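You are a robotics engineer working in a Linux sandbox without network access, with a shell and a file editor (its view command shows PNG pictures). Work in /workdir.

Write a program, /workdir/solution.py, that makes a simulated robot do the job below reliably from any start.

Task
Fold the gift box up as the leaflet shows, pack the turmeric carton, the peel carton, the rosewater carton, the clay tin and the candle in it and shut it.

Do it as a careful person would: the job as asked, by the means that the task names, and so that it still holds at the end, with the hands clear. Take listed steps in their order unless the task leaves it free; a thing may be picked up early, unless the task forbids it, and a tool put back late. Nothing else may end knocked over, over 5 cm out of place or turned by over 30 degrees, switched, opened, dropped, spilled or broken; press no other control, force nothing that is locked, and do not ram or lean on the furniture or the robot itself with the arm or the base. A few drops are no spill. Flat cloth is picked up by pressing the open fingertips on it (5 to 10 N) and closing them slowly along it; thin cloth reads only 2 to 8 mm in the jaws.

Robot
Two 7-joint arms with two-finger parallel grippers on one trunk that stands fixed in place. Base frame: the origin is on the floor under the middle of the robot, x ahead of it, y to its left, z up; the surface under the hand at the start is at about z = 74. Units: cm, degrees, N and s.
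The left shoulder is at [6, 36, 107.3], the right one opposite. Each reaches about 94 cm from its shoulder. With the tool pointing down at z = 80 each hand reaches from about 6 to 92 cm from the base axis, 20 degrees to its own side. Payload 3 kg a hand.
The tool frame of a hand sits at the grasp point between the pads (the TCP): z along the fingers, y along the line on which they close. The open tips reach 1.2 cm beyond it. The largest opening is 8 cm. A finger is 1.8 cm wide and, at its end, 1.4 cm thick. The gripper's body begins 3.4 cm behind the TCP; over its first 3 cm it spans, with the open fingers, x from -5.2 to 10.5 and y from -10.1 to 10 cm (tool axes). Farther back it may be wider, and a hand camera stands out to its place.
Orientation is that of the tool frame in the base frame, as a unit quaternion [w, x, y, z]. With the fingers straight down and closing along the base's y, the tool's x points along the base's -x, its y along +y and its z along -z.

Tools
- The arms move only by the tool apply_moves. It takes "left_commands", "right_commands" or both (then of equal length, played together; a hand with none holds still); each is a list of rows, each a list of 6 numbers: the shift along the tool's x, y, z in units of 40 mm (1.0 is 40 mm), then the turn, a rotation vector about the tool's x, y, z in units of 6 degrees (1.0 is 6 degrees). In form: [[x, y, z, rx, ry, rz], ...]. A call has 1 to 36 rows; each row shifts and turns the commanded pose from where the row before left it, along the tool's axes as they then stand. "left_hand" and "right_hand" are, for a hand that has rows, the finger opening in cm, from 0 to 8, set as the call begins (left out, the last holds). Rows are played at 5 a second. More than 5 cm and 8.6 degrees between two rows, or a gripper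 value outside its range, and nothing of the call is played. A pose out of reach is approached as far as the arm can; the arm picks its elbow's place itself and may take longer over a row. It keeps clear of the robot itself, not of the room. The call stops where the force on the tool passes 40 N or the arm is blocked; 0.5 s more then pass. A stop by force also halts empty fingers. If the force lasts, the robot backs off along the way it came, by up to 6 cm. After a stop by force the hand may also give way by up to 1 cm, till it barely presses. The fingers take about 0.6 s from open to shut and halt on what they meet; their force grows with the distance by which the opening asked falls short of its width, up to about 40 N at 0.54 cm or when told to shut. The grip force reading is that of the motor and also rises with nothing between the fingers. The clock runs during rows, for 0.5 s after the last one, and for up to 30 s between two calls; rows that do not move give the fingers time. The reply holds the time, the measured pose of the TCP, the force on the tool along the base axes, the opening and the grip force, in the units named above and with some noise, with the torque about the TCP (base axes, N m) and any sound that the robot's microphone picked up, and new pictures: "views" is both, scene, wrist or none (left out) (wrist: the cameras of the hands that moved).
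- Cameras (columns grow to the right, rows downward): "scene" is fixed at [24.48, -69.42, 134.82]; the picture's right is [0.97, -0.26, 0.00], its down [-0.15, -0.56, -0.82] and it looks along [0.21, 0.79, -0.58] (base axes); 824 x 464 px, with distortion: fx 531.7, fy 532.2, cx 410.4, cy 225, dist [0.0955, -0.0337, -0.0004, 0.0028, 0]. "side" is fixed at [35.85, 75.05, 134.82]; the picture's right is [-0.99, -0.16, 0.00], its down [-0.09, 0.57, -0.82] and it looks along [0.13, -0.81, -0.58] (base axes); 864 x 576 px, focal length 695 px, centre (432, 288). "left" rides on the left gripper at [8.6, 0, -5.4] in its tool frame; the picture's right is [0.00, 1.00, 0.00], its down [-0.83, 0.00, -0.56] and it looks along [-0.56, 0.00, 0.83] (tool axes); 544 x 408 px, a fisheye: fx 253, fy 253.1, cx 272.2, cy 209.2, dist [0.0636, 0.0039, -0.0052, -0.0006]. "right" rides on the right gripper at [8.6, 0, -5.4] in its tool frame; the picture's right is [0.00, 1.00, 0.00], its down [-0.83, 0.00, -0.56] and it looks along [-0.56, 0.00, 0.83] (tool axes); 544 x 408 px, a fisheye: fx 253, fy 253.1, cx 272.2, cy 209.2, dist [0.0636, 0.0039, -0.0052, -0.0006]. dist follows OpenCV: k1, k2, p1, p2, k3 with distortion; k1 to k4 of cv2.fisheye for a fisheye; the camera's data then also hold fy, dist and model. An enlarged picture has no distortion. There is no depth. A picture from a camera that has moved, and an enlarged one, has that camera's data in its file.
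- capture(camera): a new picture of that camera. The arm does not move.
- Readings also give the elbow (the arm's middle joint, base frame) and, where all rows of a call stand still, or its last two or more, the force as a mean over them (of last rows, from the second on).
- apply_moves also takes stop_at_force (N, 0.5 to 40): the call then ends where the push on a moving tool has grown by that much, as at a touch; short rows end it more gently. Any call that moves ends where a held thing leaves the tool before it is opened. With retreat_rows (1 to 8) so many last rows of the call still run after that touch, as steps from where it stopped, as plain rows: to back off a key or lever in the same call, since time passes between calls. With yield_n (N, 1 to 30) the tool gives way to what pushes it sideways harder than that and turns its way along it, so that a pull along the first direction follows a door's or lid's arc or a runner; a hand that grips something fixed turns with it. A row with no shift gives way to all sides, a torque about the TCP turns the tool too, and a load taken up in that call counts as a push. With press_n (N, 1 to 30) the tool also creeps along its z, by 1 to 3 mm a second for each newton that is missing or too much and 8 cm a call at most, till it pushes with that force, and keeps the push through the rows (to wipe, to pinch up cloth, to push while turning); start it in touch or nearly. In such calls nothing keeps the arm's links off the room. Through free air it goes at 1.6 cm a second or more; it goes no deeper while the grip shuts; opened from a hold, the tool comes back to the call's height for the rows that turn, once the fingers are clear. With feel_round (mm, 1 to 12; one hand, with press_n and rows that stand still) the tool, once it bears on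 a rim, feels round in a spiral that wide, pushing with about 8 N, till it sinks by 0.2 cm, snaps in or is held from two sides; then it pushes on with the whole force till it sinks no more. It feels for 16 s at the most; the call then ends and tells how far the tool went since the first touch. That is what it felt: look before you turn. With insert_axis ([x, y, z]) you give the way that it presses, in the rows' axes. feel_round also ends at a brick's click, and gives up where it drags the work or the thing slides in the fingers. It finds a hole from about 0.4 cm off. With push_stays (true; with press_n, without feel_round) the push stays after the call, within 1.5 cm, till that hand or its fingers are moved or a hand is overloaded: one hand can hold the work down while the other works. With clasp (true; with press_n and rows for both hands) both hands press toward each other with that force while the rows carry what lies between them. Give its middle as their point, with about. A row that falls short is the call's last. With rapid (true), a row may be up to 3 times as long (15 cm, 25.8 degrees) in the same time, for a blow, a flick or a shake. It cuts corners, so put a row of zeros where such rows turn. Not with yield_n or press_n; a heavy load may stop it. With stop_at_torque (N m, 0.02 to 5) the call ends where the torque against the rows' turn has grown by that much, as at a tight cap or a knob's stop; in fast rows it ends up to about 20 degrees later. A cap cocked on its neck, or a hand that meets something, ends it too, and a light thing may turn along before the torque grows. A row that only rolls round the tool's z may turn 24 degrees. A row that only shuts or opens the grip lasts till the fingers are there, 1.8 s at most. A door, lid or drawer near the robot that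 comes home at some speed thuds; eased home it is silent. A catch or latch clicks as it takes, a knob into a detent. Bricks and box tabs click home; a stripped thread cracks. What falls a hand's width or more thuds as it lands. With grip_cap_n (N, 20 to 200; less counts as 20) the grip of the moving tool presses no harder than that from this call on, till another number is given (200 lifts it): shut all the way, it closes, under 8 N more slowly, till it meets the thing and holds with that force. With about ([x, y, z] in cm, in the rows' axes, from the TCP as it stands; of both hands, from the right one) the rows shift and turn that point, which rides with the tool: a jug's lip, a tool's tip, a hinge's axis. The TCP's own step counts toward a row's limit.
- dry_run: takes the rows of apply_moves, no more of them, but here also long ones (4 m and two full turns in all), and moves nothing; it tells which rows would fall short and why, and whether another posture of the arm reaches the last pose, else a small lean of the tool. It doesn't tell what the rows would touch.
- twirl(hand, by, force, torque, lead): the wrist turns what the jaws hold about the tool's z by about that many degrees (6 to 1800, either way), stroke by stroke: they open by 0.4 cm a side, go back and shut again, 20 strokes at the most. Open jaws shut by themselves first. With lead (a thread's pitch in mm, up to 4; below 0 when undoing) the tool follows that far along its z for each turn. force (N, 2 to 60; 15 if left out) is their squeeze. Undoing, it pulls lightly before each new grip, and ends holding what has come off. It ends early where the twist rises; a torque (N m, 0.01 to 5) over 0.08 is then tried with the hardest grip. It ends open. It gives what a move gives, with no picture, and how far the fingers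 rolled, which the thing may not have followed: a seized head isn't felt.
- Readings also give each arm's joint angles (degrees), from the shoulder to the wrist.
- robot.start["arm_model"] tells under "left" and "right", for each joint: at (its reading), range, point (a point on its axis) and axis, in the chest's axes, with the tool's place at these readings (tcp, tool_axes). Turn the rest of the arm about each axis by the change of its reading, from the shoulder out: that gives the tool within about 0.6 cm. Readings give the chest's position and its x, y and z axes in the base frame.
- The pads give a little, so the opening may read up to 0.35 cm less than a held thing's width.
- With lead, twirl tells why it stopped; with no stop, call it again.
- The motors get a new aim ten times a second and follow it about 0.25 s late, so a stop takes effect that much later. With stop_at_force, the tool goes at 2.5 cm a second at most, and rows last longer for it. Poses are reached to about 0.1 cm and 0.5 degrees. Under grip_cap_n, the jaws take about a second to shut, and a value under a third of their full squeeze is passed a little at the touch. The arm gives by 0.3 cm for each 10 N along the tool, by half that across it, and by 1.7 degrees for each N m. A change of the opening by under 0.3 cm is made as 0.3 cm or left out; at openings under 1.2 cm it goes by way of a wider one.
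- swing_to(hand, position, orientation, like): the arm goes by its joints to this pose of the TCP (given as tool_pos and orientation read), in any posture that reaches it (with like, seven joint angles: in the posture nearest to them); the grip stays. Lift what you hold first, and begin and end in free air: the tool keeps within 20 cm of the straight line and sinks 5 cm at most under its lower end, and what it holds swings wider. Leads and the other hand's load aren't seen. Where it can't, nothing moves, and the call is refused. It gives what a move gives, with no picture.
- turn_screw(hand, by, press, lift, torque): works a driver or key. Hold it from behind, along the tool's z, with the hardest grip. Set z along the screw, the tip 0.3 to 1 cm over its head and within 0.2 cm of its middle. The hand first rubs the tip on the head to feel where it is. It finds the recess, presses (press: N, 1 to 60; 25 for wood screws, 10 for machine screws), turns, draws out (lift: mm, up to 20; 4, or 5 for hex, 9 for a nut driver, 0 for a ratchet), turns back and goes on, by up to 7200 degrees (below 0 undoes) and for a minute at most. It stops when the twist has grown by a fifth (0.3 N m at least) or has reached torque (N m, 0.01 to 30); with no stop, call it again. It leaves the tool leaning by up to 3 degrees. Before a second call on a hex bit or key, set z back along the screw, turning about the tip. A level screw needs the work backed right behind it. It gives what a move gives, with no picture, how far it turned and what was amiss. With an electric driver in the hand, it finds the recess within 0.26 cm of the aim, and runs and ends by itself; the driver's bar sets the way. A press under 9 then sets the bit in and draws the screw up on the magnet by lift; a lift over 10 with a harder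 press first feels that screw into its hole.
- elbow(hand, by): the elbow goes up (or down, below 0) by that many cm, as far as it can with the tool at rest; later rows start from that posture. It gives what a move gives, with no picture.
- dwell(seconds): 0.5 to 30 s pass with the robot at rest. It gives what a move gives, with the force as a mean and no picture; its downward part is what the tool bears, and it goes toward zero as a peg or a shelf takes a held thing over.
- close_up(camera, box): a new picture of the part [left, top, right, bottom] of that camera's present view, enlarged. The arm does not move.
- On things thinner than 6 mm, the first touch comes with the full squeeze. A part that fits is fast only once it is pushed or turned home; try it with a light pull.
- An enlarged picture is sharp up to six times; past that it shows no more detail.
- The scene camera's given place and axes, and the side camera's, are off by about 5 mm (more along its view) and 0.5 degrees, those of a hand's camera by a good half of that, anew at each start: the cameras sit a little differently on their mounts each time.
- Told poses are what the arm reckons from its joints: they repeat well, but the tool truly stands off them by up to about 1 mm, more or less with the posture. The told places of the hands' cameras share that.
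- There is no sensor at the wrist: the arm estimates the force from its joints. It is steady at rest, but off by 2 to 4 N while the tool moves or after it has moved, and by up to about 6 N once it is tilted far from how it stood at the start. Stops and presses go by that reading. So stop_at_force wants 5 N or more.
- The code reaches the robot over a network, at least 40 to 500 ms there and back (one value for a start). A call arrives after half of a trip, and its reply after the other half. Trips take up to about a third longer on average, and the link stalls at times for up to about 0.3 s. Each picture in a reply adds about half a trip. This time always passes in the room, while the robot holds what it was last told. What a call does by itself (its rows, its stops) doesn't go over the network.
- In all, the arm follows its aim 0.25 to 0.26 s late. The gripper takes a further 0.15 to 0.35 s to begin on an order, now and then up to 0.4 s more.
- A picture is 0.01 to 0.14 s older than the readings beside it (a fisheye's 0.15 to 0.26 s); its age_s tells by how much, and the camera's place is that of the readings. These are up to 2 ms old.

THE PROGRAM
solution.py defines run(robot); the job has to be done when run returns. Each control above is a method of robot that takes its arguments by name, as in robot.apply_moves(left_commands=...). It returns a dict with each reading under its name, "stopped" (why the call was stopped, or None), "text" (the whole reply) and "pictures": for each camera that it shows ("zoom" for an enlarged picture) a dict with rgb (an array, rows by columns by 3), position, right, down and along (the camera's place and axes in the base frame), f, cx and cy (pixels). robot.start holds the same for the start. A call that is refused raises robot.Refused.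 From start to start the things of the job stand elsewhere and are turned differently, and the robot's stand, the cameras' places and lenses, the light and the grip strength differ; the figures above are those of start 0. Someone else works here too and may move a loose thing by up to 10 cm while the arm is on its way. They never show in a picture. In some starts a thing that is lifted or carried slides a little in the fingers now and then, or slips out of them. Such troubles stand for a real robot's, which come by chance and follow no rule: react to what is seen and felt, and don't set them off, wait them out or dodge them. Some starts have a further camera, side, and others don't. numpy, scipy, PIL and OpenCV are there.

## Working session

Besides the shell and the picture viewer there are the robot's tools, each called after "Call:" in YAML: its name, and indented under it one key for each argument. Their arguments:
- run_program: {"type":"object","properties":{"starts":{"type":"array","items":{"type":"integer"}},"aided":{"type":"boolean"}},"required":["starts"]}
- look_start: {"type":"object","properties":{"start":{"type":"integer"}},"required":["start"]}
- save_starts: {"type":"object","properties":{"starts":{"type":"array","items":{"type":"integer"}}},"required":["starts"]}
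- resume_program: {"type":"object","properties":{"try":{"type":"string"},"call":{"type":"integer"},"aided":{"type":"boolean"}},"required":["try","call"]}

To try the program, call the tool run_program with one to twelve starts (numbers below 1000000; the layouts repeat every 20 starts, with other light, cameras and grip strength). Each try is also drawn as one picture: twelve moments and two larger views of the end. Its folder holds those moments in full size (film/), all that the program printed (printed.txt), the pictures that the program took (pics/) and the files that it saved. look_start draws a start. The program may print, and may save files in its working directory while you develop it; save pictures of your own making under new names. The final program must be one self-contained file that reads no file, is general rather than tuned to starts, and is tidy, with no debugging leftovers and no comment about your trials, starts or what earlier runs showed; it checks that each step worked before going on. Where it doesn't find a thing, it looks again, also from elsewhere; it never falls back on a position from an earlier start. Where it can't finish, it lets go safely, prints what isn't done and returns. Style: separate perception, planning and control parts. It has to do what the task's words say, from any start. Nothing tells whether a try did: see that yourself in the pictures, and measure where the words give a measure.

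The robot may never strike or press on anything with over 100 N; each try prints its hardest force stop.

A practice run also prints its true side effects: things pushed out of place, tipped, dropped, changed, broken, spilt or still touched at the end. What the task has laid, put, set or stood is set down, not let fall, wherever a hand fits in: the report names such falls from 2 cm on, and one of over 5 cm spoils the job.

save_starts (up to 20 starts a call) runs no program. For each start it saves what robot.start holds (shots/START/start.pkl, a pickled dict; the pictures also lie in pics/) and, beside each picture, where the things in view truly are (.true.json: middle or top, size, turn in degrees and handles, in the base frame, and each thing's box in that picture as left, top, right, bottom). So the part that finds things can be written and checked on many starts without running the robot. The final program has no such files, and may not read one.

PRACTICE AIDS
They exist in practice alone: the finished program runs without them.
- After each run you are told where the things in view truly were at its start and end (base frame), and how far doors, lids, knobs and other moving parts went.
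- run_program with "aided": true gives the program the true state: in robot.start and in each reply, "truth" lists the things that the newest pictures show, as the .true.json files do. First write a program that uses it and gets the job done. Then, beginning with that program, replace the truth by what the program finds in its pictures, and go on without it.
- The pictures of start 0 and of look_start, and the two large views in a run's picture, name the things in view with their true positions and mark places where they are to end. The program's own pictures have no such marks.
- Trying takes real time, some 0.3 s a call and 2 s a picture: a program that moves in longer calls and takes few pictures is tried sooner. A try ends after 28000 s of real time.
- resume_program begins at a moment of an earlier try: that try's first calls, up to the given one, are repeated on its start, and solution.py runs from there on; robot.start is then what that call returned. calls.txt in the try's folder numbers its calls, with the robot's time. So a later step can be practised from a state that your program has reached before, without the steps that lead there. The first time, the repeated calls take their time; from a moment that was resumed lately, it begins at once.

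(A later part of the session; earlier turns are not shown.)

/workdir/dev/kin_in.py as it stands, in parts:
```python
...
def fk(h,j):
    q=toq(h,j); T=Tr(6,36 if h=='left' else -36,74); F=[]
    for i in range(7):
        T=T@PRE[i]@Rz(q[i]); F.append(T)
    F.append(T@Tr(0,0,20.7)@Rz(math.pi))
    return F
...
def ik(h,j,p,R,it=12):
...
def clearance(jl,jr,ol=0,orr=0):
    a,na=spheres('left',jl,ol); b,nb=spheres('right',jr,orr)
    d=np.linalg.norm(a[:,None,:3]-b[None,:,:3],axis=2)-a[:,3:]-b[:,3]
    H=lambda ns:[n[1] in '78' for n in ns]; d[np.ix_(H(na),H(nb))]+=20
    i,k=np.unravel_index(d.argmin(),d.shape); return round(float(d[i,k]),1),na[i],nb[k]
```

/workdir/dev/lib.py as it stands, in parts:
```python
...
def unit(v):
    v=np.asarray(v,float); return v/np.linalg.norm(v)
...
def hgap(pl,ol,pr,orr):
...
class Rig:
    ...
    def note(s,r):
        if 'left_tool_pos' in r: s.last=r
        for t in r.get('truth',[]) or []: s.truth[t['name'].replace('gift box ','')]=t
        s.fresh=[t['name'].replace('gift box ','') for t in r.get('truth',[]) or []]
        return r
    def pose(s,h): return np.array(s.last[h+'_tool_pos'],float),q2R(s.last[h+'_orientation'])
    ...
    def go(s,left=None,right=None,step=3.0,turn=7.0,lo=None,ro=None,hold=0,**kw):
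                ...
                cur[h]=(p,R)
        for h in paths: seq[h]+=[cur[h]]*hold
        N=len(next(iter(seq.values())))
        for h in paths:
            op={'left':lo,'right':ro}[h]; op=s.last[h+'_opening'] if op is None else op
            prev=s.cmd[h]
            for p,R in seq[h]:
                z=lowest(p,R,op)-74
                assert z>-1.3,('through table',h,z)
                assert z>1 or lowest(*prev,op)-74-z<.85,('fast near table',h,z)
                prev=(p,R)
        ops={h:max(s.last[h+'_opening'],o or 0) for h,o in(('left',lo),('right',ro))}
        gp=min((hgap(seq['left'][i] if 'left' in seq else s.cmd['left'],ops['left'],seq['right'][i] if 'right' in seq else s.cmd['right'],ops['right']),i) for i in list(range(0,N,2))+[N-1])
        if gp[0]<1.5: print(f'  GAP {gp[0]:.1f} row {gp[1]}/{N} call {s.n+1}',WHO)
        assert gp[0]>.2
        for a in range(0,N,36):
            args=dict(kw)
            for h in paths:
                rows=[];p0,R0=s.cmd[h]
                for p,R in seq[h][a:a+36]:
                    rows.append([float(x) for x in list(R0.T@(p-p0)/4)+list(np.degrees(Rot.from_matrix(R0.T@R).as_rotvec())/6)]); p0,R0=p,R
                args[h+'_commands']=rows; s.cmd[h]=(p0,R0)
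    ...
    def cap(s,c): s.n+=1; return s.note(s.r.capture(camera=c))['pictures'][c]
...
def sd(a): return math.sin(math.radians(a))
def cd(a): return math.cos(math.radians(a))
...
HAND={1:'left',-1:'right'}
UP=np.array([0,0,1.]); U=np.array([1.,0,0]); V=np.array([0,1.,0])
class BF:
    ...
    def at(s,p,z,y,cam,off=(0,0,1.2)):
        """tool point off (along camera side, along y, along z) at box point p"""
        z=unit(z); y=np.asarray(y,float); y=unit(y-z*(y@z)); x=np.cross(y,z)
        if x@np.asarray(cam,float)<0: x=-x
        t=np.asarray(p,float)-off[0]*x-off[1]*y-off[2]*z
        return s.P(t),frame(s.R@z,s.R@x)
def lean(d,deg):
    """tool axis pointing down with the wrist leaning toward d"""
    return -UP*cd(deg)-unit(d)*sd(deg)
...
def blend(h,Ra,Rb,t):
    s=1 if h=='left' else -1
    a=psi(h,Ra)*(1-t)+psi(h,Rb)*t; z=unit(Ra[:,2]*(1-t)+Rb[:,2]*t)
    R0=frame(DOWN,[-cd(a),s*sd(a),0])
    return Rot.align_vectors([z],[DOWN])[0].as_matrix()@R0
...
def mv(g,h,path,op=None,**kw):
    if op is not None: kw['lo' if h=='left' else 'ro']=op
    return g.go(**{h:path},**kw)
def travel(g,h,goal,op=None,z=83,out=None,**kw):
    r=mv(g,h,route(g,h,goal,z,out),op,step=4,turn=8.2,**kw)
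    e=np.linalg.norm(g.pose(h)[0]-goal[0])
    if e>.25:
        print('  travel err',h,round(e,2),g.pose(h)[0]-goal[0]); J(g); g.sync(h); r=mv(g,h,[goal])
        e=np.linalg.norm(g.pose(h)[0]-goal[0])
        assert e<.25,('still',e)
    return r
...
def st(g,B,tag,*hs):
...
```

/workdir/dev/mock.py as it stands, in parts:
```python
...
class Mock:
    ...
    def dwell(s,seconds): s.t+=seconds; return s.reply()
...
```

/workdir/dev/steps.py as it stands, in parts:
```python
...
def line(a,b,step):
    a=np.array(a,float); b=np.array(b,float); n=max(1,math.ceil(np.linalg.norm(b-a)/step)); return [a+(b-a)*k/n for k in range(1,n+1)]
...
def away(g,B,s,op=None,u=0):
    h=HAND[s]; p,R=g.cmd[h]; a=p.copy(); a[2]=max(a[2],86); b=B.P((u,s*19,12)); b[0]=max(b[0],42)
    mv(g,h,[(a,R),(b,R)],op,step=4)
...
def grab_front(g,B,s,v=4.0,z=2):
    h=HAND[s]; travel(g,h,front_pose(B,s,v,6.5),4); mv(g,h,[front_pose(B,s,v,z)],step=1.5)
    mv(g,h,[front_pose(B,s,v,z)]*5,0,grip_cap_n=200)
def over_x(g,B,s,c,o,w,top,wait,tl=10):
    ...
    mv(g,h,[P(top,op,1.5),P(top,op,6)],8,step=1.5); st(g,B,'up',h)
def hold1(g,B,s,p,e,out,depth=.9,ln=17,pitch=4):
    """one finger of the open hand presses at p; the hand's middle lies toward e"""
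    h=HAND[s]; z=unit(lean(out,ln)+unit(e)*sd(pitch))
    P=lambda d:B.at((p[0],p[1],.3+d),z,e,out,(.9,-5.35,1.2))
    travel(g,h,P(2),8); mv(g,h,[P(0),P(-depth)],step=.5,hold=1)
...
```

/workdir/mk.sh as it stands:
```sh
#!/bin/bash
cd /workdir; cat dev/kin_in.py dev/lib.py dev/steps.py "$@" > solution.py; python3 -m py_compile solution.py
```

Call:
resume_program:
  try: "035_start3"
  call: 160
  aided: true

```text
start 3: the program ran to its end; ended at 545 s after 29 calls; force stops 0; side effects: none; picture: runs/039_start3/film.png
truly, at the start (base frame, cm): gift box middle [45.1, -0.8, 74.1], turned -96.0 degrees; turmeric carton middle [51.7, 15.2, 74.9], turned -16.0 degrees; gift box inside top [45.3, -0.8, 74.3], turned -96.0 degrees; peel carton middle [40.9, 24.1, 74.9], turned 159.0 degrees; rosewater carton middle [50.3, 22.2, 74.9], turned 11.0 degrees; clay tin middle [43.6, -24.2, 74.8], turned 99.0 degrees; candle middle [56.2, -21.9, 74.8], turned -135.0 degrees; gift box left side middle [46.2, 9.8, 74.1], turned to -0.0 degrees (shut 90.0, open 0.0); gift box left front ear middle [36.3, 10.7, 74.1], turned to -0.0 degrees (shut 90.0, open 0.0); gift box left back ear middle [55.9, 8.8, 74.1], turned to 0.0 degrees (shut 90.0, open 0.0); gift box right back ear middle [53.8, -12.2, 74.1], turned to 0.0 degrees (shut 90.0, open 0.0); gift box right side middle [44.1, -11.3, 74.1], turned to -0.0 degrees (shut 90.0, open 0.0); gift box right lid wing middle [63.5, -12.2, 74.1], turned to 0.0 degrees (shut 90.0, open 0.0); gift box right front ear middle [34.2, -10.3, 74.1], turned to -0.0 degrees (shut 90.0, open 0.0); gift box left lid wing middle [65.4, 6.8, 74.1], turned to 0.0 degrees (shut 90.0, open 0.0); gift box front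 wall middle [35.4, 0.2, 74.1], turned to -0.0 degrees (shut 90.0, open 0.0)
truly, at the end (base frame, cm): gift box middle [37.8, -0.1, 74.2], turned -97.0 degrees; turmeric carton middle [51.7, 15.2, 74.9], turned -16.0 degrees; gift box inside top [38.0, -0.2, 74.3], turned -97.0 degrees; peel carton middle [40.9, 24.1, 74.9], turned 159.0 degrees; rosewater carton middle [50.3, 22.2, 74.9], turned 11.0 degrees; clay tin middle [43.6, -24.2, 74.8], turned 99.0 degrees; candle middle [56.2, -21.9, 74.8], turned -135.0 degrees; gift box left lid wing middle [58.2, 7.0, 74.3], turned to 4.2 degrees (shut 90.0, open 0.0); gift box right lid wing middle [56.2, -10.0, 76.0], turned to 93.3 degrees (shut 90.0, open 0.0); gift box left back ear middle [45.6, 4.4, 76.5], turned to 86.5 degrees (shut 90.0, open 0.0); gift box right back ear middle [44.3, -6.4, 76.5], turned to 88.0 degrees (shut 90.0, open 0.0); gift box left side middle [38.7, 8.0, 76.6], turned to 90.1 degrees (shut 90.0, open 0.0); gift box right side middle [36.8, -8.2, 76.6], turned to 90.0 degrees (shut 90.0, open 0.0); gift box lid middle [56.8, -2.4, 74.1], turned to 0.0 degrees (shut 90.0, open 0.0); gift box back wall middle [47.5, -1.3, 74.2], turned to -0.0 degrees (shut 90.0, open 0.0); gift box lid flap middle [65.6, -3.4, 74.2], turned to 0.1 degrees (shut 90.0, open 0.0)
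truly, parts that move: gift box left side turns from 90 (shut) to 0 (open) degrees: -0 at the start, -0 to 90.1 on the way, 90.1 at the end; gift box left front ear turns from 90 (shut) to 0 (open) degrees: -0 at the start, -0 to -0 on the way, -0 at the end; gift box left back ear turns from 90 (shut) to 0 (open) degrees: 0 at the start, 0 to 86.5 on the way, 86.5 at the end; gift box right back ear turns from 90 (shut) to 0 (open) degrees: 0 at the start, 0 to 88 on the way, 88 at the end; gift box right side turns from 90 (shut) to 0 (open) degrees: -0 at the start, -0 to 90 on the way, 90 at the end; gift box right lid wing turns from 90 (shut) to 0 (open) degrees: 0 at the start, 0 to 159.2 on the way, 93.3 at the end; gift box right front ear turns from 90 (shut) to 0 (open) degrees: -0 at the start, -0 to -0 on the way, -0 at the end; gift box left lid wing turns from 90 (shut) to 0 (open) degrees: 0 at the start, 0 to 20.4 on the way, 4.2 at the end
t(15.21 -4.25 0.72) e(0.01 -0.10 0.71)2 F(-1.1 -5.8 19.6) o7.9 | lbe=86 llw=20 ls=90 rbe=88 rlw=2 rs=90 | box(0.1 -0.1 0.2) y-0 t0 
[10 492s] a46: L t(20.88 7.09 3.54) e(-0.11 -0.05 0.07)0 F(-0.0 0.4 -0.8) o6.48 R t(15.21 -4.25 0.72) e(0.01 -0.10 0.71)2 F(-0.8 -4.2 19.0) o7.91 | lbe=86 llw=4 ls=90 rbe=88 rlw=2 rs=90 | box(0.1 -0.1 0.2) y-0 t0 
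[13 496s] wings: | lbe=86 llw=4 ls=90 rbe=88 rlw=2 rs=90 | box(0.1 -0.1 0.2) y-0 t0 
[15 503s] hold: L t(15.20 4.17 0.74) e(0.01 0.02 0.73)1 F(-5.5 3.5 18.1) o7.91 | lbe=86 llw=4 ls=90 rbe=88 rlw=2 rs=90 | box(0.1 -0.1 0.2) y-0 t0 
  GAP 1.1 row 14/15 call 17 ['right', array([ 2.6, 10.1, -8. ]), 'box', np.int64(2)]
[17 512s] edge: R t(20.98 -8.47 0.28) e(-0.02 -0.20 0.08)0 F(3.4 -4.4 4.4) o6.51 L t(15.20 4.16 0.74) e(0.01 0.01 0.73)1 F(-5.3 3.3 17.6) o7.92 | lbe=86 llw=4 ls=90 rbe=88 rlw=1 rs=90 | box(0.1 -0.1 0.2) y-0 t0 
  GAP 1.0 row 4/5 call 18 ['right', array([ 2.6, 10.1, -8. ]), 'box', np.int64(2)]
[18 513s] a5: R t(21.04 -8.38 0.39) e(0.04 -0.38 -0.14)0 F(2.2 -7.8 1.3) o6.57 L t(15.22 4.17 0.74) e(0.03 0.02 0.73)1 F(-5.2 3.5 17.6) o7.92 | lbe=86 llw=4 ls=90 rbe=88 rlw=3 rs=90 | box(0.1 -0.1 0.2) y-0 t0 
  GAP 1.0 row 2/6 call 19 ['right', array([ 2.6, 10.1, -8. ]), 'box', np.int64(2)]
[19 515s] a11: R t(21.05 -8.32 0.83) e(0.05 -0.47 -0.10)0 F(4.2 -7.5 -2.2) o6.57 L t(15.23 4.20 0.74) e(0.04 0.05 0.73)1 F(-4.9 4.0 17.6) o7.92 | lbe=86 llw=4 ls=90 rbe=88 rlw=9 rs=90 | box(0.2 -0.1 0.2) y-0 t0 
  GAP 1.1 row 0/7 call 20 ['left', array([-5.2,  1.6, -8.2]), 'box', np.int64(0)]
[20 517s] a24: R t(20.97 -8.09 1.77) e(-0.03 -0.46 -0.16)1 F(2.4 -9.3 0.0) o6.57 L t(15.24 4.27 0.72) e(0.04 0.12 0.71)1 F(-5.0 5.6 18.0) o7.92 | lbe=86 llw=4 ls=90 rbe=88 rlw=21 rs=90 | box(0.2 0.1 0.2) y-0 t0 
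[21 520s] a46: R t(20.99 -7.44 3.40) e(-0.01 -0.29 -0.07)1 F(2.0 -6.2 2.2) o6.52 L t(15.25 4.28 0.72) e(0.05 0.14 0.71)1 F(-4.8 5.4 18.1) o7.92 | lbe=86 llw=4 ls=90 rbe=88 rlw=42 rs=90 | box(0.2 0.1 0.2) y-0 t0 
[22 522s] off: R t(20.92 -11.17 3.48) e(-0.08 -0.03 0.01)0 F(2.3 -0.2 0.6) o6.45 | lbe=86 llw=4 ls=90 rbe=88 rlw=16 rs=90 | box(0.2 0.1 0.2) y-0 t0 
[24 538s] over: R t(21.05 -5.89 1.20) e(0.05 -0.12 0.15)0 F(3.6 -0.6 5.5) o0.0 | lbe=86 llw=4 ls=90 rbe=88 rlw=159 rs=90 | box(0.2 0.1 0.2) y-0 t0 
[25 540s] off: R t(20.92 -10.66 4.82) e(-0.09 -0.08 -0.03)0 F(0.5 -1.6 2.0) o0.0 | lbe=86 llw=4 ls=90 rbe=88 rlw=93 rs=90 | box(0.2 0.1 0.2) y-0 t0 
[28 545s] wings: | lbe=86 llw=4 ls=90 rbe=88 rlw=93 rs=90 | box(0.1 0.1 0.2) y-0 t0
```

```bash
cd /workdir; cat > log.sh <<'EOF'
#!/bin/bash
d=$(ls -d /workdir/runs/* | tail -1); grep -v GAP $d/printed.txt | sed -E "${1:-s/zzz//}"
EOF
chmod +x log.sh; ./log.sh 's/(lbe|ls|rbe|rs)=[0-9]+ //g' | head -12
```

```text
[4 474s] hold: R t(15.17 -4.16 0.70) e(-0.03 -0.01 0.69)2 F(-2.6 -3.9 19.1) o7.9 | rlw=2 | box(0.1 0.0 0.2) y-0 t0 
[6 484s] edge: L t(20.96 8.49 0.21) e(-0.03 0.22 0.01)1 F(-1.0 7.3 0.6) o6.57 R t(15.19 -4.14 0.70) e(-0.01 0.01 0.69)2 F(-2.2 -3.6 18.8) o7.9 | rlw=2 | box(0.1 0.0 0.2) y-0 t0 
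[7 485s] a5: L t(20.97 8.46 0.35) e(-0.03 0.45 -0.18)1 F(0.2 11.0 -1.7) o6.59 R t(15.19 -4.14 0.70) e(-0.01 0.01 0.69)2 F(-2.3 -3.9 18.9) o7.9 | llw=2 rlw=2 | box(0.1 0.0 0.2) y-0 t0 
[8 487s] a11: L t(21.00 8.39 0.75) e(0.01 0.54 -0.18)1 F(0.6 11.2 -3.2) o6.61 R t(15.21 -4.19 0.70) e(0.02 -0.04 0.69)2 F(-2.0 -4.9 19.1) o7.9 | llw=7 rlw=2 | box(0.1 0.0 0.2) y-0 t0 
[9 489s] a24: L t(21.00 8.12 1.84) e(0.00 0.49 -0.09)1 F(1.1 11.2 -2.1) o6.61 R t(15.21 -4.25 0.72) e(0.01 -0.10 0.71)2 F(-1.1 -5.8 19.6) o7.9 | llw=20 rlw=2 | box(0.1 -0.1 0.2) y-0 t0 
[10 492s] a46: L t(20.88 7.09 3.54) e(-0.11 -0.05 0.07)0 F(-0.0 0.4 -0.8) o6.48 R t(15.21 -4.25 0.72) e(0.01 -0.10 0.71)2 F(-0.8 -4.2 19.0) o7.91 | llw=4 rlw=2 | box(0.1 -0.1 0.2) y-0 t0 
[13 496s] wings: | llw=4 rlw=2 | box(0.1 -0.1 0.2) y-0 t0 
[15 503s] hold: L t(15.20 4.17 0.74) e(0.01 0.02 0.73)1 F(-5.5 3.5 18.1) o7.91 | llw=4 rlw=2 | box(0.1 -0.1 0.2) y-0 t0 
[17 512s] edge: R t(20.98 -8.47 0.28) e(-0.02 -0.20 0.08)0 F(3.4 -4.4 4.4) o6.51 L t(15.20 4.16 0.74) e(0.01 0.01 0.73)1 F(-5.3 3.3 17.6) o7.92 | llw=4 rlw=1 | box(0.1 -0.1 0.2) y-0 t0 
[18 513s] a5: R t(21.04 -8.38 0.39) e(0.04 -0.38 -0.14)0 F(2.2 -7.8 1.3) o6.57 L t(15.22 4.17 0.74) e(0.03 0.02 0.73)1 F(-5.2 3.5 17.6) o7.92 | llw=4 rlw=3 | box(0.1 -0.1 0.2) y-0 t0 
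[19 515s] a11: R t(21.05 -8.32 0.83) e(0.05 -0.47 -0.10)0 F(4.2 -7.5 -2.2) o6.57 L t(15.23 4.20 0.74) e(0.04 0.05 0.73)1 F(-4.9 4.0 17.6) o7.92 | llw=4 rlw=9 | box(0.2 -0.1 0.2) y-0 t0 
[20 517s] a24: R t(20.97 -8.09 1.77) e(-0.03 -0.46 -0.16)1 F(2.4 -9.3 0.0) o6.57 L t(15.24 4.27 0.72) e(0.04 0.12 0.71)1 F(-5.0 5.6 18.0) o7.92 | llw=4 rlw=21 | box(0.2 0.1 0.2) y-0 t0 
```

```bash
cd /workdir; cat > dev/c6.py <<'EOF'
import sys; sys.path.insert(0,'dev')
exec(open('dev/kin_in.py').read()); exec(open('dev/lib.py').read())
J0={'left':[7.5,-6.9,6.0,137.8,1.0,49.1,12.8],'right':[19.6,-3.7,4.8,124.6,0.4,59.1,24.4]}
def reach(h,pose):
    j=np.array(J0[h]); F=fk(h,j)[7]; p0,R0=F[:3,3],F[:3,:3]
    for t in np.linspace(0,1,16)[1:]: j,e=ik(h,j,p0+(pose[0]-p0)*t,blend(h,R0,pose[1],t))
    return j,e
def pair(s,W,ow,H,oh):
    jw,e1=reach(HAND[s],W); jh,e2=reach(HAND[-s],H)
    a=(W,ow,H,oh) if s>0 else (H,oh,W,ow)
    return round(hgap(*a),1),(clearance(jw,jh) if s>0 else clearance(jh,jw))[0],round(max(e1,e2),1)
if __name__=='__main__':
  for c,deg in(((38,0),-7),((38,0),15),((40,5),-34),((54,0),170)):
    B=BF(c,deg)
    for s in(1,-1):
      for cam in(-1,1):
        for vw,sl in((3.5,0),(3.5,8)):
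            H=B.at((15,-s*3.2,.3),lean(-U,6),V,cam*U)
            z=lambda tl:unit(lean(U,tl)-s*V*sd(sl))
            W1=B.at((29.2,s*vw,0),z(3),U,s*V,(0,3.25,1.2)); W2=B.at((28,s*vw,3),z(13),U,s*V,(0,3.25,1.2))
            X=B.at((23.3,s*vw,1.2),z(10),V,U,(-.9,0,1.2))
            print(c,deg,'s',s,'cam',cam,'v',vw,sl,pair(s,W1,6.5,H,8),pair(s,W2,6.5,H,8),pair(s,X,0,H,8))
EOF
python3 dev/c6.py
```

```text
(38, 0) -7 s 1 cam -1 v 3.5 0 (np.float64(0.0), -3.7, np.float64(0.0)) (np.float64(0.0), -1.5, np.float64(0.0)) (np.float64(3.2), -2.9, np.float64(0.0))
(38, 0) -7 s 1 cam -1 v 3.5 8 (np.float64(0.0), -2.1, np.float64(0.0)) (np.float64(0.0), 0.0, np.float64(0.0)) (np.float64(3.7), -1.2, np.float64(0.0))
(38, 0) -7 s 1 cam 1 v 3.5 0 (np.float64(0.0), -3.7, np.float64(0.0)) (np.float64(0.0), -1.5, np.float64(0.0)) (np.float64(0.0), -2.9, np.float64(0.0))
(38, 0) -7 s 1 cam 1 v 3.5 8 (np.float64(0.0), -2.1, np.float64(0.0)) (np.float64(0.0), 0.0, np.float64(0.0)) (np.float64(0.0), -1.2, np.float64(0.0))
(38, 0) -7 s -1 cam -1 v 3.5 0 (np.float64(0.0), -2.6, np.float64(0.0)) (np.float64(0.0), -1.1, np.float64(0.0)) (np.float64(3.2), -2.0, np.float64(0.0))
(38, 0) -7 s -1 cam -1 v 3.5 8 (np.float64(0.0), -1.3, np.float64(0.0)) (np.float64(0.0), 0.3, np.float64(0.0)) (np.float64(3.7), -0.5, np.float64(0.0))
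(38, 0) -7 s -1 cam 1 v 3.5 0 (np.float64(0.0), -2.6, np.float64(0.0)) (np.float64(0.0), -1.1, np.float64(0.0)) (np.float64(0.0), -2.0, np.float64(0.0))
(38, 0) -7 s -1 cam 1 v 3.5 8 (np.float64(0.0), -1.3, np.float64(0.0)) (np.float64(0.0), 0.3, np.float64(0.0)) (np.float64(0.0), -0.5, np.float64(0.0))
(38, 0) 15 s 1 cam -1 v 3.5 0 (np.float64(0.0), -1.3, np.float64(0.0)) (np.float64(0.0), -0.5, np.float64(0.0)) (np.float64(3.2), -0.9, np.float64(0.0))
(38, 0) 15 s 1 cam -1 v 3.5 8 (np.float64(0.0), -0.0, np.float64(0.0)) (np.float64(0.0), 0.8, np.float64(0.0)) (np.float64(3.7), 0.6, np.float64(0.0))
(38, 0) 15 s 1 cam 1 v 3.5 0 (np.float64(0.0), -1.3, np.float64(0.0)) (np.float64(0.0), -0.5, np.float64(0.0)) (np.float64(0.0), -0.9, np.float64(0.0))
(38, 0) 15 s 1 cam 1 v 3.5 8 (np.float64(0.0), -0.0, np.float64(0.0)) (np.float64(0.0), 0.8, np.float64(0.0)) (np.float64(0.0), 0.6, np.float64(0.0))
(38, 0) 15 s -1 cam -1 v 3.5 0 (np.float64(0.0), -4.6, np.float64(0.0)) (np.float64(0.0), -1.8, np.float64(0.0)) (np.float64(3.2), -3.8, np.float64(0.0))
(38, 0) 15 s -1 cam -1 v 3.5 8 (np.float64(0.0), -3.0, np.float64(0.0)) (np.float64(0.0), -0.3, np.float64(0.0)) (np.float64(3.7), -2.0, np.float64(0.0))
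(38, 0) 15 s -1 cam 1 v 3.5 0 (np.float64(0.0), -4.6, np.float64(0.0)) (np.float64(0.0), -1.8, np.float64(0.0)) (np.float64(0.0), -3.8, np.float64(0.0))
(38, 0) 15 s -1 cam 1 v 3.5 8 (np.float64(0.0), -3.0, np.float64(0.0)) (np.float64(0.0), -0.3, np.float64(0.0)) (np.float64(0.0), -2.0, np.float64(0.0))
(40, 5) -34 s 1 cam -1 v 3.5 0 (np.float64(0.0), -5.8, np.float64(0.0)) (np.float64(0.0), -2.2, np.float64(0.0)) (np.float64(3.2), -4.8, np.float64(0.0))
(40, 5) -34 s 1 cam -1 v 3.5 8 (np.float64(0.0), -3.9, np.float64(0.0)) (np.float64(0.0), -0.5, np.float64(0.0)) (np.float64(3.7), -2.9, np.float64(0.0))
(40, 5) -34 s 1 cam 1 v 3.5 0 (np.float64(0.0), -5.8, np.float64(0.0)) (np.float64(0.0), -2.2, np.float64(0.0)) (np.float64(0.0), -4.8, np.float64(0.0))
(40, 5) -34 s 1 cam 1 v 3.5 8 (np.float64(0.0), -3.9, np.float64(0.0)) (np.float64(0.0), -0.5, np.float64(0.0)) (np.float64(0.0), -2.9, np.float64(0.0))
(40, 5) -34 s -1 cam -1 v 3.5 0 (np.float64(0.0), 1.3, np.float64(0.0)) (np.float64(0.0), 1.0, np.float64(0.0)) (np.float64(3.2), 1.3, np.float64(0.0))
(40, 5) -34 s -1 cam -1 v 3.5 8 (np.float64(0.0), 2.6, np.float64(0.0)) (np.float64(0.0), 2.1, np.float64(0.0)) (np.float64(3.7), 2.7, np.float64(0.0))
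(40, 5) -34 s -1 cam 1 v 3.5 0 (np.float64(0.0), 1.3, np.float64(0.0)) (np.float64(0.0), 1.0, np.float64(0.0)) (np.float64(0.0), 1.3, np.float64(0.0))
(40, 5) -34 s -1 cam 1 v 3.5 8 (np.float64(0.0), 1.5, np.float64(0.0)) (np.float64(0.0), 2.1, np.float64(0.0)) (np.float64(0.0), 2.7, np.float64(0.0))
(54, 0) 170 s 1 cam -1 v 3.5 0 (np.float64(0.0), 2.2, np.float64(0.0)) (np.float64(0.0), 2.2, np.float64(0.0)) (np.float64(3.2), 2.5, np.float64(0.0))
(54, 0) 170 s 1 cam -1 v 3.5 8 (np.float64(0.0), 4.3, np.float64(0.0)) (np.float64(0.0), 3.6, np.float64(0.0)) (np.float64(3.2), 4.3, np.float64(0.0))
(54, 0) 170 s 1 cam 1 v 3.5 0 (np.float64(0.0), 0.1, np.float64(0.0)) (np.float64(0.0), 1.0, np.float64(0.0)) (np.float64(0.0), 0.5, np.float64(0.0))
(54, 0) 170 s 1 cam 1 v 3.5 8 (np.float64(0.0), 3.1, np.float64(0.0)) (np.float64(0.0), 3.6, np.float64(0.0)) (np.float64(0.0), 3.2, np.float64(0.0))
(54, 0) 170 s -1 cam -1 v 3.5 0 (np.float64(0.0), -1.9, np.float64(0.0)) (np.float64(0.0), -0.8, np.float64(0.0)) (np.float64(3.2), -1.5, np.float64(0.0))
(54, 0) 170 s -1 cam -1 v 3.5 8 (np.float64(0.0), 1.1, np.float64(0.0)) (np.float64(0.0), 1.7, np.float64(0.0)) (np.float64(3.2), 1.2, np.float64(0.0))
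(54, 0) 170 s -1 cam 1 v 3.5 0 (np.float64(0.0), -3.5, np.float64(0.0)) (np.float64(0.0), -2.2, np.float64(0.0)) (np.float64(0.0), -2.9, np.float64(0.0))
(54, 0) 170 s -1 cam 1 v 3.5 8 (np.float64(0.0), -0.5, np.float64(0.0)) (np.float64(0.0), 0.2, np.float64(0.0)) (np.float64(0.0), -0.4, np.float64(0.0))
```

```bash
cd /workdir; cat >> dev/steps.py <<'EOF'
def pad_lift(g,B,s,c,o,w,cam,op=6.5,tops=(13,32,52),pen=.75,rock=False):
    h=HAND[s]; c=np.array(c,float); o=np.array(o,float); t0=math.degrees(.36/op)
    def T(r,z,a=0):
        tl=t0+8*max(0,a-20)/30
        if rock: tl=math.degrees(math.asin((.2-z)/(op+1.35*(z>.2)))) if z>.02 else t0
        return B.at(c+o*r+UP*z,lean(o,tl),o,cam,(0,op/2,1.2))
    p,R=T(w+.4,.02); travel(g,h,(p+UP*1.4,R),op,out=B.R@V*s*6)
    mv(g,h,[(p+UP*.7,R),(p+UP*.25,R),(p+UP*.1,R),(p,R)]+[T(*q) for q in line((w+.4,.02),(w-.3,.02),.1)],hold=1); st(g,B,'edge',h,HAND[-s])
    z0=0
    for top in tops:
        P=lambda a:T((w-np.interp(a,[0,6,25,55],[.3,pen,pen,.4]))*cd(a),.02+(w-.25)*sd(a),a)
        path=[P(a) for a in np.arange(2,top+.1,2)]
        mv(g,h,path,hold=0); st(g,B,f'a{top}',h,HAND[-s])
        if top!=tops[-1]:
            z=.02+(w-.25)*sd(top)
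            mv(g,h,[T(*q) for q in line((w*cd(top),z),(w+.3,z*.8),.5)+line((w+.3,z*.8),(w+.3,.1),.5)+line((w+.3,.1),(w-.3,.1),.2)]); st(g,B,'seat',h)
def on_pad(g,B,s,c,o,w,cam,op,a0,top,wait):
    h=HAND[s]; c=np.array(c,float); o=np.array(o,float)
    def A(a):
        r=np.interp(a,[a0,95],[w-.4,w-1.15])
        return B.at(c+o*(r*cd(a)+.15*sd(a))+UP*(.15+r*sd(a)-.15*cd(a)),lean(o,np.interp(a,[a0,90,140],[-15,8,3])),o,cam,(0,op/2,1.2))
    mv(g,h,[A(a) for a in np.linspace(a0+5,95,9)],turn=4); st(g,B,'95',h)
    mv(g,h,[A(a) for a in np.linspace(100,top,10)])
    g.note(g.r.dwell(seconds=wait)); st(g,B,'over',h)
    p,R=A(85); mv(g,h,[A(a) for a in np.arange(top,84,-14)]+[(p+B.R@o,R),(p+B.R@o+UP*3,R)],step=1.2); st(g,B,'off',h)
EOF
sed -i 's/depth=.9,ln=17,pitch=4/depth=1.2,ln=17,pitch=5.5/' dev/steps.py
cat > dev/e33.py <<'EOF'
def run(robot):
    g=Rig(robot); B=BF((37.7,-.2),-6.8)
    away(g,B,-1,u=5); away(g,B,1,u=5)
    for s in(1,-1):
        hold1(g,B,-s,(20.8,-s*5),-U,-s*V); st(g,B,'hold',HAND[-s])
        pad_lift(g,B,s,(21.6,s*7.7,0),s*V,4.1,-U)
        if g.truth[('left' if s>0 else 'right')+' lid wing']['now']>25: over_x(g,B,s,(21,s*7.7,0),s*V,4.1,165,5)
        away(g,B,s,u=15); away(g,B,-s,u=15)
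    s=1
    grab_front(g,B,-s,v=1.5); st(g,B,'grab',HAND[-s])
    pad_lift(g,B,s,(25.98,0,0),U,3.92,s*V,op=8,rock=True)
    if g.truth['lid flap']['now']>25: on_pad(g,B,s,(25.98,0,0),U,3.92,s*V,8,52,168,5)
    g.cap('scene'); st(g,B,'end')
EOF
sed -i 's/assert z>-1.3/assert z>-1.5/' dev/lib.py
./mk.sh dev/e33.py; python3 dev/mock.py 2>&1 | tail -22 | cut -c1-200
```

```text
4 hold;   GAP 1.2 row 12/13 call 6 ['left', array([  2.6, -10.1,  -8. ]), 'box', np.int64(2)]
6 edge;   GAP 1.1 row 2/6 call 7 ['left', array([  2.6, -10.1,  -8. ]), 'box', np.int64(2)]
7 a13;   GAP 1.2 row 5/6 call 8 ['left', array([  2.6, -10.1,  -8. ]), 'box', np.int64(2)]
8 seat;   GAP 1.1 row 2/16 call 9 ['right', array([-5.2, -1.6, -8.2]), 'box', np.int64(0)]
9 a32;   GAP 1.2 row 9/10 call 10 ['left', array([  2.6, -10.1,  -8. ]), 'box', np.int64(2)]
10 seat;   GAP 1.1 row 2/26 call 11 ['right', array([ -4.,  -4., -10.]), 'box', np.int64(0)]
11 a52; 12 off; 14 over; 15 off; 19 hold;   GAP 1.2 row 12/13 call 21 ['right', array([ 2.6, 10.1, -8. ]), 'box', np.int64(2)]
21 edge;   GAP 1.1 row 2/6 call 22 ['right', array([ 2.6, 10.1, -8. ]), 'box', np.int64(2)]
22 a13;   GAP 1.2 row 5/6 call 23 ['right', array([ 2.6, 10.1, -8. ]), 'box', np.int64(2)]
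23 seat;   GAP 1.1 row 2/16 call 24 ['left', array([-5.2,  1.6, -8.2]), 'box', np.int64(0)]
24 a32;   GAP 1.2 row 9/10 call 25 ['right', array([ 2.6, 10.1, -8. ]), 'box', np.int64(2)]
25 seat;   GAP 1.1 row 2/26 call 26 ['left', array([ -4.,   4., -10.]), 'box', np.int64(0)]
26 a52; 27 off; 29 over; 30 off; 35 grab; 37 edge; 38 a13; 39 seat;   LINK (2.9, 'L5.9', 'L8.26') 40
40 a32; 41 seat;   LINK (1.6, 'L5.9', 'L8.26') 42
42 a52; 43 95; 44 over; 45 off; 46 end; done
```

```bash
cd /workdir; cat >> dev/steps.py <<'EOF'
def front_pose(B,s,v,z,ln=0): return B.at((-7.1,s*v,z),lean(s*V,ln),U,s*V)
def grab_front(g,B,s,v=4.0,z=2,ln=0):
    h=HAND[s]; travel(g,h,front_pose(B,s,v,7,ln),4); mv(g,h,[front_pose(B,s,v,z,ln)],step=1.5)
    mv(g,h,[front_pose(B,s,v,z,ln)]*5,0,grip_cap_n=200)
EOF
sed -i 's/grab_front(g,B,-s,v=1.5)/grab_front(g,B,-s,v=1,ln=18)/' dev/e33.py
sed -i "s/if gp\[0\]<1.5: print/if gp[0]<.9: print/" dev/lib.py
./mk.sh dev/e33.py; python3 dev/mock.py 2>&1 | tail -22 | cut -c1-400
```

```text
4 hold; 6 edge; 7 a13; 8 seat; 9 a32; 10 seat; 11 a52; 12 off; 14 over; 15 off; 19 hold; 21 edge; 22 a13; 23 seat; 24 a32; 25 seat; 26 a52; 27 off; 29 over; 30 off; 35 grab; 37 edge; 38 a13; 39 seat; 40 a32; 41 seat; 42 a52; 43 95; 44 over; 45 off; 46 end; done
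```

Call:
resume_program:
  try: "035_start3"
  call: 160
  aided: true

```text
start 3: the program ran to its end; ended at 588 s after 40 calls; force stops 0; side effects: kit box front is still touched; kit box inner is still touched; kit box lid is still touched; picture: runs/040_start3/film.png
truly, at the start (base frame, cm): gift box middle [45.1, -0.8, 74.1], turned -96.0 degrees; turmeric carton middle [51.7, 15.2, 74.9], turned -16.0 degrees; gift box inside top [45.3, -0.8, 74.3], turned -96.0 degrees; peel carton middle [40.9, 24.1, 74.9], turned 159.0 degrees; rosewater carton middle [50.3, 22.2, 74.9], turned 11.0 degrees; clay tin middle [43.6, -24.2, 74.8], turned 99.0 degrees; candle middle [56.2, -21.9, 74.8], turned -135.0 degrees; gift box left side middle [46.2, 9.8, 74.1], turned to -0.0 degrees (shut 90.0, open 0.0); gift box left front ear middle [36.3, 10.7, 74.1], turned to -0.0 degrees (shut 90.0, open 0.0); gift box left back ear middle [55.9, 8.8, 74.1], turned to 0.0 degrees (shut 90.0, open 0.0); gift box right back ear middle [53.8, -12.2, 74.1], turned to 0.0 degrees (shut 90.0, open 0.0); gift box right side middle [44.1, -11.3, 74.1], turned to -0.0 degrees (shut 90.0, open 0.0); gift box right lid wing middle [63.5, -12.2, 74.1], turned to 0.0 degrees (shut 90.0, open 0.0); gift box right front ear middle [34.2, -10.3, 74.1], turned to -0.0 degrees (shut 90.0, open 0.0); gift box left lid wing middle [65.4, 6.8, 74.1], turned to 0.0 degrees (shut 90.0, open 0.0); gift box front wall middle [35.4, 0.2, 74.1], turned to -0.0 degrees (shut 90.0, open 0.0)
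truly, at the end (base frame, cm): gift box middle [37.6, -0.1, 74.2], turned -96.0 degrees; turmeric carton middle [51.7, 15.2, 74.9], turned -16.0 degrees; gift box inside top [37.7, -0.1, 74.3], turned -96.0 degrees; peel carton middle [40.9, 24.1, 74.9], turned 159.0 degrees; rosewater carton middle [50.3, 22.2, 74.9], turned 11.0 degrees; clay tin middle [43.6, -24.2, 74.8], turned 99.0 degrees; candle middle [56.2, -21.9, 74.8], turned -135.0 degrees; gift box inner wall middle [30.9, 0.7, 76.7], turned to 99.2 degrees (shut 90.0, open 0.0); gift box front wall middle [30.2, 0.7, 76.6], turned to 90.0 degrees (shut 90.0, open 0.0); gift box wall top middle [30.6, 0.7, 79.0], turned to 81.3 degrees (shut 90.0, open 0.0); gift box right front ear middle [29.9, -4.5, 76.6], turned to 89.6 degrees (shut 90.0, open 0.0); gift box lid flap middle [65.4, -3.3, 74.2], turned to 0.5 degrees (shut 90.0, open 0.0); gift box lid middle [56.6, -2.3, 74.1], turned to 0.0 degrees (shut 90.0, open 0.0); gift box right lid wing middle [56.0, -9.8, 76.0], turned to 93.9 degrees (shut 90.0, open 0.0); gift box right side middle [36.7, -8.2, 76.6], turned to 90.0 degrees (shut 90.0, open 0.0); gift box left lid wing middle [58.0, 7.2, 74.2], turned to 2.8 degrees (shut 90.0, open 0.0)
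truly, parts that move: gift box left side turns from 90 (shut) to 0 (open) degrees: -0 at the start, -0 to 90.1 on the way, 90.1 at the end; gift box left front ear turns from 90 (shut) to 0 (open) degrees: -0 at the start, -0 to -0 on the way, -0 at the end; gift box left back ear turns from 90 (shut) to 0 (open) degrees: 0 at the start, 0 to 86.5 on the way, 86.4 at the end; gift box right back ear turns from 90 (shut) to 0 (open) degrees: 0 at the start, 0 to 88 on the way, 87.9 at the end; gift box right side turns from 90 (shut) to 0 (open) degrees: -0 at the start, -0 to 90 on the way, 90 at the end; gift box right lid wing turns from 90 (shut) to 0 (open) degrees: 0 at the start, 0 to 160.1 on the way, 93.9 at the end; gift box right front ear turns from 90 (shut) to 0 (open) degrees: -0 at the start, -0 to 89.6 on the way, 89.6 at the end; gift box left lid wing turns from 90 (shut) to 0 (open) degrees: 0 at the start, 0 to 9.8 on the way, 2.8 at the end
e=86 llw=3 ls=90 rbe=88 rlw=3 rs=90 | box(0.4 0.1 0.2) y-0 t0 
[20 525s] a32: R t(21.69 -7.81 2.44) e(0.08 -0.42 0.02)1 F(2.0 -8.6 2.0) o6.55 L t(15.70 4.29 0.79) e(0.19 -0.01 0.95)2 F(-6.2 6.6 20.9) o7.9 | lbe=86 llw=3 ls=90 rbe=88 rlw=32 rs=90 | box(0.4 0.0 0.2) y-0 t0 
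[21 528s] seat: R t(21.62 -8.33 0.34) e(0.02 -0.07 0.06)0 F(0.5 -1.8 0.8) o6.48 | lbe=86 llw=3 ls=90 rbe=88 rlw=10 rs=90 | box(0.4 0.0 0.2) y-0 t0 
[22 534s] a52: R t(21.62 -6.80 3.78) e(0.02 -0.02 0.07)0 F(2.8 -2.3 0.7) o6.5 L t(15.72 4.29 0.79) e(0.20 -0.01 0.95)2 F(-5.9 6.3 21.3) o7.91 | lbe=86 llw=3 ls=90 rbe=88 rlw=55 rs=90 | box(0.4 0.0 0.2) y-0 t0 
[23 536s] off: R t(21.50 -10.74 3.81) e(-0.10 0.04 0.10)0 F(2.2 -0.0 2.8) o6.45 | lbe=86 llw=3 ls=90 rbe=88 rlw=24 rs=90 | box(0.4 0.0 0.2) y-0 t0 
[25 551s] over: R t(21.04 -5.80 1.19) e(0.04 -0.02 0.14)0 F(0.7 -2.0 5.5) o0.0 | lbe=86 llw=3 ls=90 rbe=88 rlw=160 rs=90 | box(0.4 0.0 0.2) y-0 t0 
[26 554s] off: R t(21.03 -10.60 4.86) e(0.03 -0.01 0.01)0 F(1.5 -0.6 1.9) o0.0 | lbe=86 llw=3 ls=90 rbe=88 rlw=94 rs=90 | box(0.4 0.0 0.2) y-0 t0 
[31 565s] grab: R t(-7.04 -1.03 1.87) e(0.06 -0.02 -0.13)0 F(1.0 -0.4 3.3) o0.92 | fw=90 iw=99 lbe=86 llw=3 ls=90 rbe=88 rs=90 wt=82 | box(0.1 0.1 0.2) y-0 t0 
[33 572s] edge: L t(25.70 -0.10 0.25) e(0.09 -0.11 0.05)1 F(7.1 0.7 1.2) o7.99 R t(-7.32 -1.04 1.87) e(-0.21 -0.04 -0.13)0 F(-4.4 -0.5 0.7) o0.92 | fw=90 iw=99 llw=3 ls=90 rlw=94 rs=90 wt=82 | box(-0.2 0.1 0.2) y1 t0 
[34 574s] a13: L t(25.38 -0.07 0.63) e(0.29 -0.07 0.10)1 F(10.9 0.2 0.9) o7.99 R t(-7.57 -1.03 1.89) e(-0.46 -0.02 -0.11)1 F(-9.4 -0.4 0.4) o0.92 | fw=90 iw=99 llw=3 ls=90 lf=11 rlw=94 rs=90 wt=81 | box(-0.5 0.1 0.2) y1 t0 
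[35 575s] seat: L t(25.67 -0.12 0.36) e(0.06 -0.13 0.21)0 F(3.6 -0.1 4.0) o7.99 | fw=90 iw=99 llw=3 ls=90 rlw=94 rs=90 wt=82 | box(-0.1 0.1 0.2) y1 t0 
[36 579s] a32: L t(24.86 -0.10 1.27) e(0.06 -0.10 0.06)0 F(4.5 0.4 3.3) o7.95 R t(-7.16 -1.03 1.88) e(-0.06 -0.03 -0.12)0 F(-1.3 -1.2 1.7) o0.92 | fw=90 iw=99 llw=3 ls=90 rlw=94 rs=90 wt=81 | box(-0.0 0.1 0.2) y1 t0 
[37 582s] seat: L t(25.77 -0.09 0.27) e(0.17 -0.10 0.12)0 F(4.5 -0.3 2.8) o7.99 | fw=90 iw=99 llw=3 ls=90 rlw=94 rs=90 wt=82 | box(-0.2 0.1 0.2) y1 t0 
[38 587s] a52: L t(24.40 -0.13 1.85) e(0.11 -0.13 0.10)0 F(5.3 1.3 4.0) o7.92 R t(-7.23 -1.06 1.89) e(-0.13 -0.06 -0.11)0 F(-1.2 0.2 0.5) o0.92 | fw=90 iw=99 llw=3 ls=90 rlw=94 rs=90 wt=81 | box(-0.1 0.1 0.2) y1 t0 
[39 587s] end: | fw=90 iw=99 llw=3 ls=90 rlw=94 rs=90 wt=81 | box(-0.1 0.1 0.2) y1 t0
```

```bash
cd /workdir; ./log.sh 's/(lbe|ls|rbe|rs)=[0-9]+ //g; s/ [LR] t\([^)]*\) e\([^)]*\)[0-9]+ (F\([^)]*\)) o7.[89][0-9]* \|/ \1 |/' | head -24
```

```text
[4 474s] hold: F(-7.5 -3.8 25.1) | rlw=2 | box(0.1 0.1 0.2) y-0 t0 
[6 482s] edge: L t(21.57 8.53 0.27) e(-0.03 0.26 0.07)0 F(-1.5 6.4 1.6) o6.57 F(-5.2 -4.2 25.6) | rlw=2 | box(0.1 0.1 0.2) y-0 t0 
[7 484s] a13: L t(21.71 8.33 0.93) e(0.11 0.59 -0.07)1 F(0.4 12.3 -1.4) o6.64 F(-5.1 -4.6 25.7) | llw=10 rlw=2 | box(0.1 0.1 0.2) y-0 t0 
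[8 486s] seat: L t(21.55 8.45 0.31) e(-0.05 0.19 0.03)0 F(-1.1 6.8 0.5) o6.55 | rlw=2 | box(0.1 0.1 0.2) y-0 t0 
[9 490s] a32: L t(21.53 7.34 2.48) e(-0.07 -0.04 0.06)0 F(-0.2 1.9 -1.0) o6.48 F(-5.4 -5.1 25.4) | rlw=2 | box(0.2 0.1 0.2) y-0 t0 
[10 492s] seat: L t(21.54 8.41 0.34) e(-0.06 0.15 0.06)0 F(-1.0 6.1 -0.5) o6.54 | rlw=2 | box(0.2 0.1 0.2) y-0 t0 
[11 498s] a52: L t(21.58 6.66 3.72) e(-0.02 -0.11 0.01)0 F(0.4 1.0 0.3) o6.48 F(-5.4 -6.3 25.9) | llw=3 rlw=2 | box(0.2 0.1 0.2) y-0 t0 
[15 509s] hold: F(-8.3 4.9 22.0) | llw=3 rlw=2 | box(0.3 0.1 0.2) y-0 t0 
[17 518s] edge: R t(21.57 -8.47 0.25) e(-0.03 -0.20 0.05)0 F(-0.7 -5.3 1.7) o6.51 F(-7.9 4.6 21.4) | llw=3 rlw=1 | box(0.3 0.1 0.2) y-0 t0 
[18 520s] a13: R t(21.72 -8.30 0.90) e(0.12 -0.55 -0.10)1 F(1.3 -11.3 1.7) o6.59 F(-7.0 6.1 21.4) | llw=3 rlw=11 | box(0.4 0.1 0.2) y-0 t0 
[19 521s] seat: R t(21.61 -8.39 0.32) e(0.01 -0.13 0.04)0 F(1.7 -4.1 -0.4) o6.5 | llw=3 rlw=3 | box(0.4 0.1 0.2) y-0 t0 
[20 525s] a32: R t(21.69 -7.81 2.44) e(0.08 -0.42 0.02)1 F(2.0 -8.6 2.0) o6.55 F(-6.2 6.6 20.9) | llw=3 rlw=32 | box(0.4 0.0 0.2) y-0 t0 
[21 528s] seat: R t(21.62 -8.33 0.34) e(0.02 -0.07 0.06)0 F(0.5 -1.8 0.8) o6.48 | llw=3 rlw=10 | box(0.4 0.0 0.2) y-0 t0 
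[22 534s] a52: R t(21.62 -6.80 3.78) e(0.02 -0.02 0.07)0 F(2.8 -2.3 0.7) o6.5 F(-5.9 6.3 21.3) | llw=3 rlw=55 | box(0.4 0.0 0.2) y-0 t0 
[23 536s] off: R t(21.50 -10.74 3.81) e(-0.10 0.04 0.10)0 F(2.2 -0.0 2.8) o6.45 | llw=3 rlw=24 | box(0.4 0.0 0.2) y-0 t0 
[25 551s] over: R t(21.04 -5.80 1.19) e(0.04 -0.02 0.14)0 F(0.7 -2.0 5.5) o0.0 | llw=3 rlw=160 | box(0.4 0.0 0.2) y-0 t0 
[26 554s] off: R t(21.03 -10.60 4.86) e(0.03 -0.01 0.01)0 F(1.5 -0.6 1.9) o0.0 | llw=3 rlw=94 | box(0.4 0.0 0.2) y-0 t0 
[31 565s] grab: R t(-7.04 -1.03 1.87) e(0.06 -0.02 -0.13)0 F(1.0 -0.4 3.3) o0.92 | fw=90 iw=99 llw=3 wt=82 | box(0.1 0.1 0.2) y-0 t0 
[33 572s] edge: L t(25.70 -0.10 0.25) e(0.09 -0.11 0.05)1 F(7.1 0.7 1.2) o7.99 R t(-7.32 -1.04 1.87) e(-0.21 -0.04 -0.13)0 F(-4.4 -0.5 0.7) o0.92 | fw=90 iw=99 llw=3 rlw=94 wt=82 | box(-0.2 0.1 0.2) y1 t0 
[34 574s] a13: L t(25.38 -0.07 0.63) e(0.29 -0.07 0.10)1 F(10.9 0.2 0.9) o7.99 R t(-7.57 -1.03 1.89) e(-0.46 -0.02 -0.11)1 F(-9.4 -0.4 0.4) o0.92 | fw=90 iw=99 llw=3 lf=11 rlw=94 wt=81 | box(-0.5 0.1 0.2) y1 t0 
[35 575s] seat: F(3.6 -0.1 4.0) | fw=90 iw=99 llw=3 rlw=94 wt=82 | box(-0.1 0.1 0.2) y1 t0 
[36 579s] a32: L t(24.86 -0.10 1.27) e(0.06 -0.10 0.06)0 F(4.5 0.4 3.3) o7.95 R t(-7.16 -1.03 1.88) e(-0.06 -0.03 -0.12)0 F(-1.3 -1.2 1.7) o0.92 | fw=90 iw=99 llw=3 rlw=94 wt=81 | box(-0.0 0.1 0.2) y1 t0 
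[37 582s] seat: F(4.5 -0.3 2.8) | fw=90 iw=99 llw=3 rlw=94 wt=82 | box(-0.2 0.1 0.2) y1 t0 
[38 587s] a52: L t(24.40 -0.13 1.85) e(0.11 -0.13 0.10)0 F(5.3 1.3 4.0) o7.92 R t(-7.23 -1.06 1.89) e(-0.13 -0.06 -0.11)0 F(-1.2 0.2 0.5) o0.92 | fw=90 iw=99 llw=3 rlw=94 wt=81 | box(-0.1 0.1 0.2) y1 t0 
```

```bash
cd /workdir; cat >> dev/steps.py <<'EOF'
def pad_lift(g,B,s,c,o,w,cam,op=6.5,tops=(16,28,54),pen=.7,rock=False):
    h=HAND[s]; c=np.array(c,float); o=np.array(o,float); t0=math.degrees(.33/op)
    def T(r,z,a=0):
        tl=t0+8*max(0,a-28)/26
        if rock: tl=math.degrees(math.asin((.25-z)/(op+1.35*(z>.25)))) if z>0 else t0
        return B.at(c+o*r+UP*z,lean(o,tl),o,cam,(0,op/2,1.2))
    p,R=T(w+.5,-.03); travel(g,h,(p+UP*1.4,R),op,out=B.R@V*s*6)
    path=[(p+UP*.7,R)]
    for top in tops:
        path+=[(p+UP*.3,R),(p+UP*.1,R),(p,R)]+[T(*q) for q in line((w+.5,-.03),(w-.3,-.03),.13)]
        mv(g,h,path,hold=1); st(g,B,'edge',h)
        P=lambda a:T((w-np.interp(a,[0,6,25,55],[.3,pen,pen,.4]))*cd(a),(w-.25)*sd(a),a)
        mv(g,h,[P(a) for a in np.arange(2,top+.1,2)]); st(g,B,f'a{top}',h)
        z=(w-.25)*sd(top)
        path=[T(*q) for q in line(((w-pen)*cd(top),z),(w+.6,z),.5)+[(w+.6,z)]*2+line((w+.6,z),(w+.5,.6),.5)]
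EOF
./mk.sh dev/e33.py; python3 dev/mock.py 2>&1 | tail -22 | cut -c1-400
```

```text
4 hold; 6 edge; 7 a16; 8 edge; 9 a28; 10 edge; 11 a54; 12 off; 14 over; 15 off; 19 hold; 21 edge; 22 a16; 23 edge; 24 a28; 25 edge; 26 a54; 27 off; 29 over; 30 off; 35 grab; 37 edge; 38 a16; 39 edge; 40 a28; 41 edge; 42 a54; 43 95; 44 over; 45 off; 46 end; done
```

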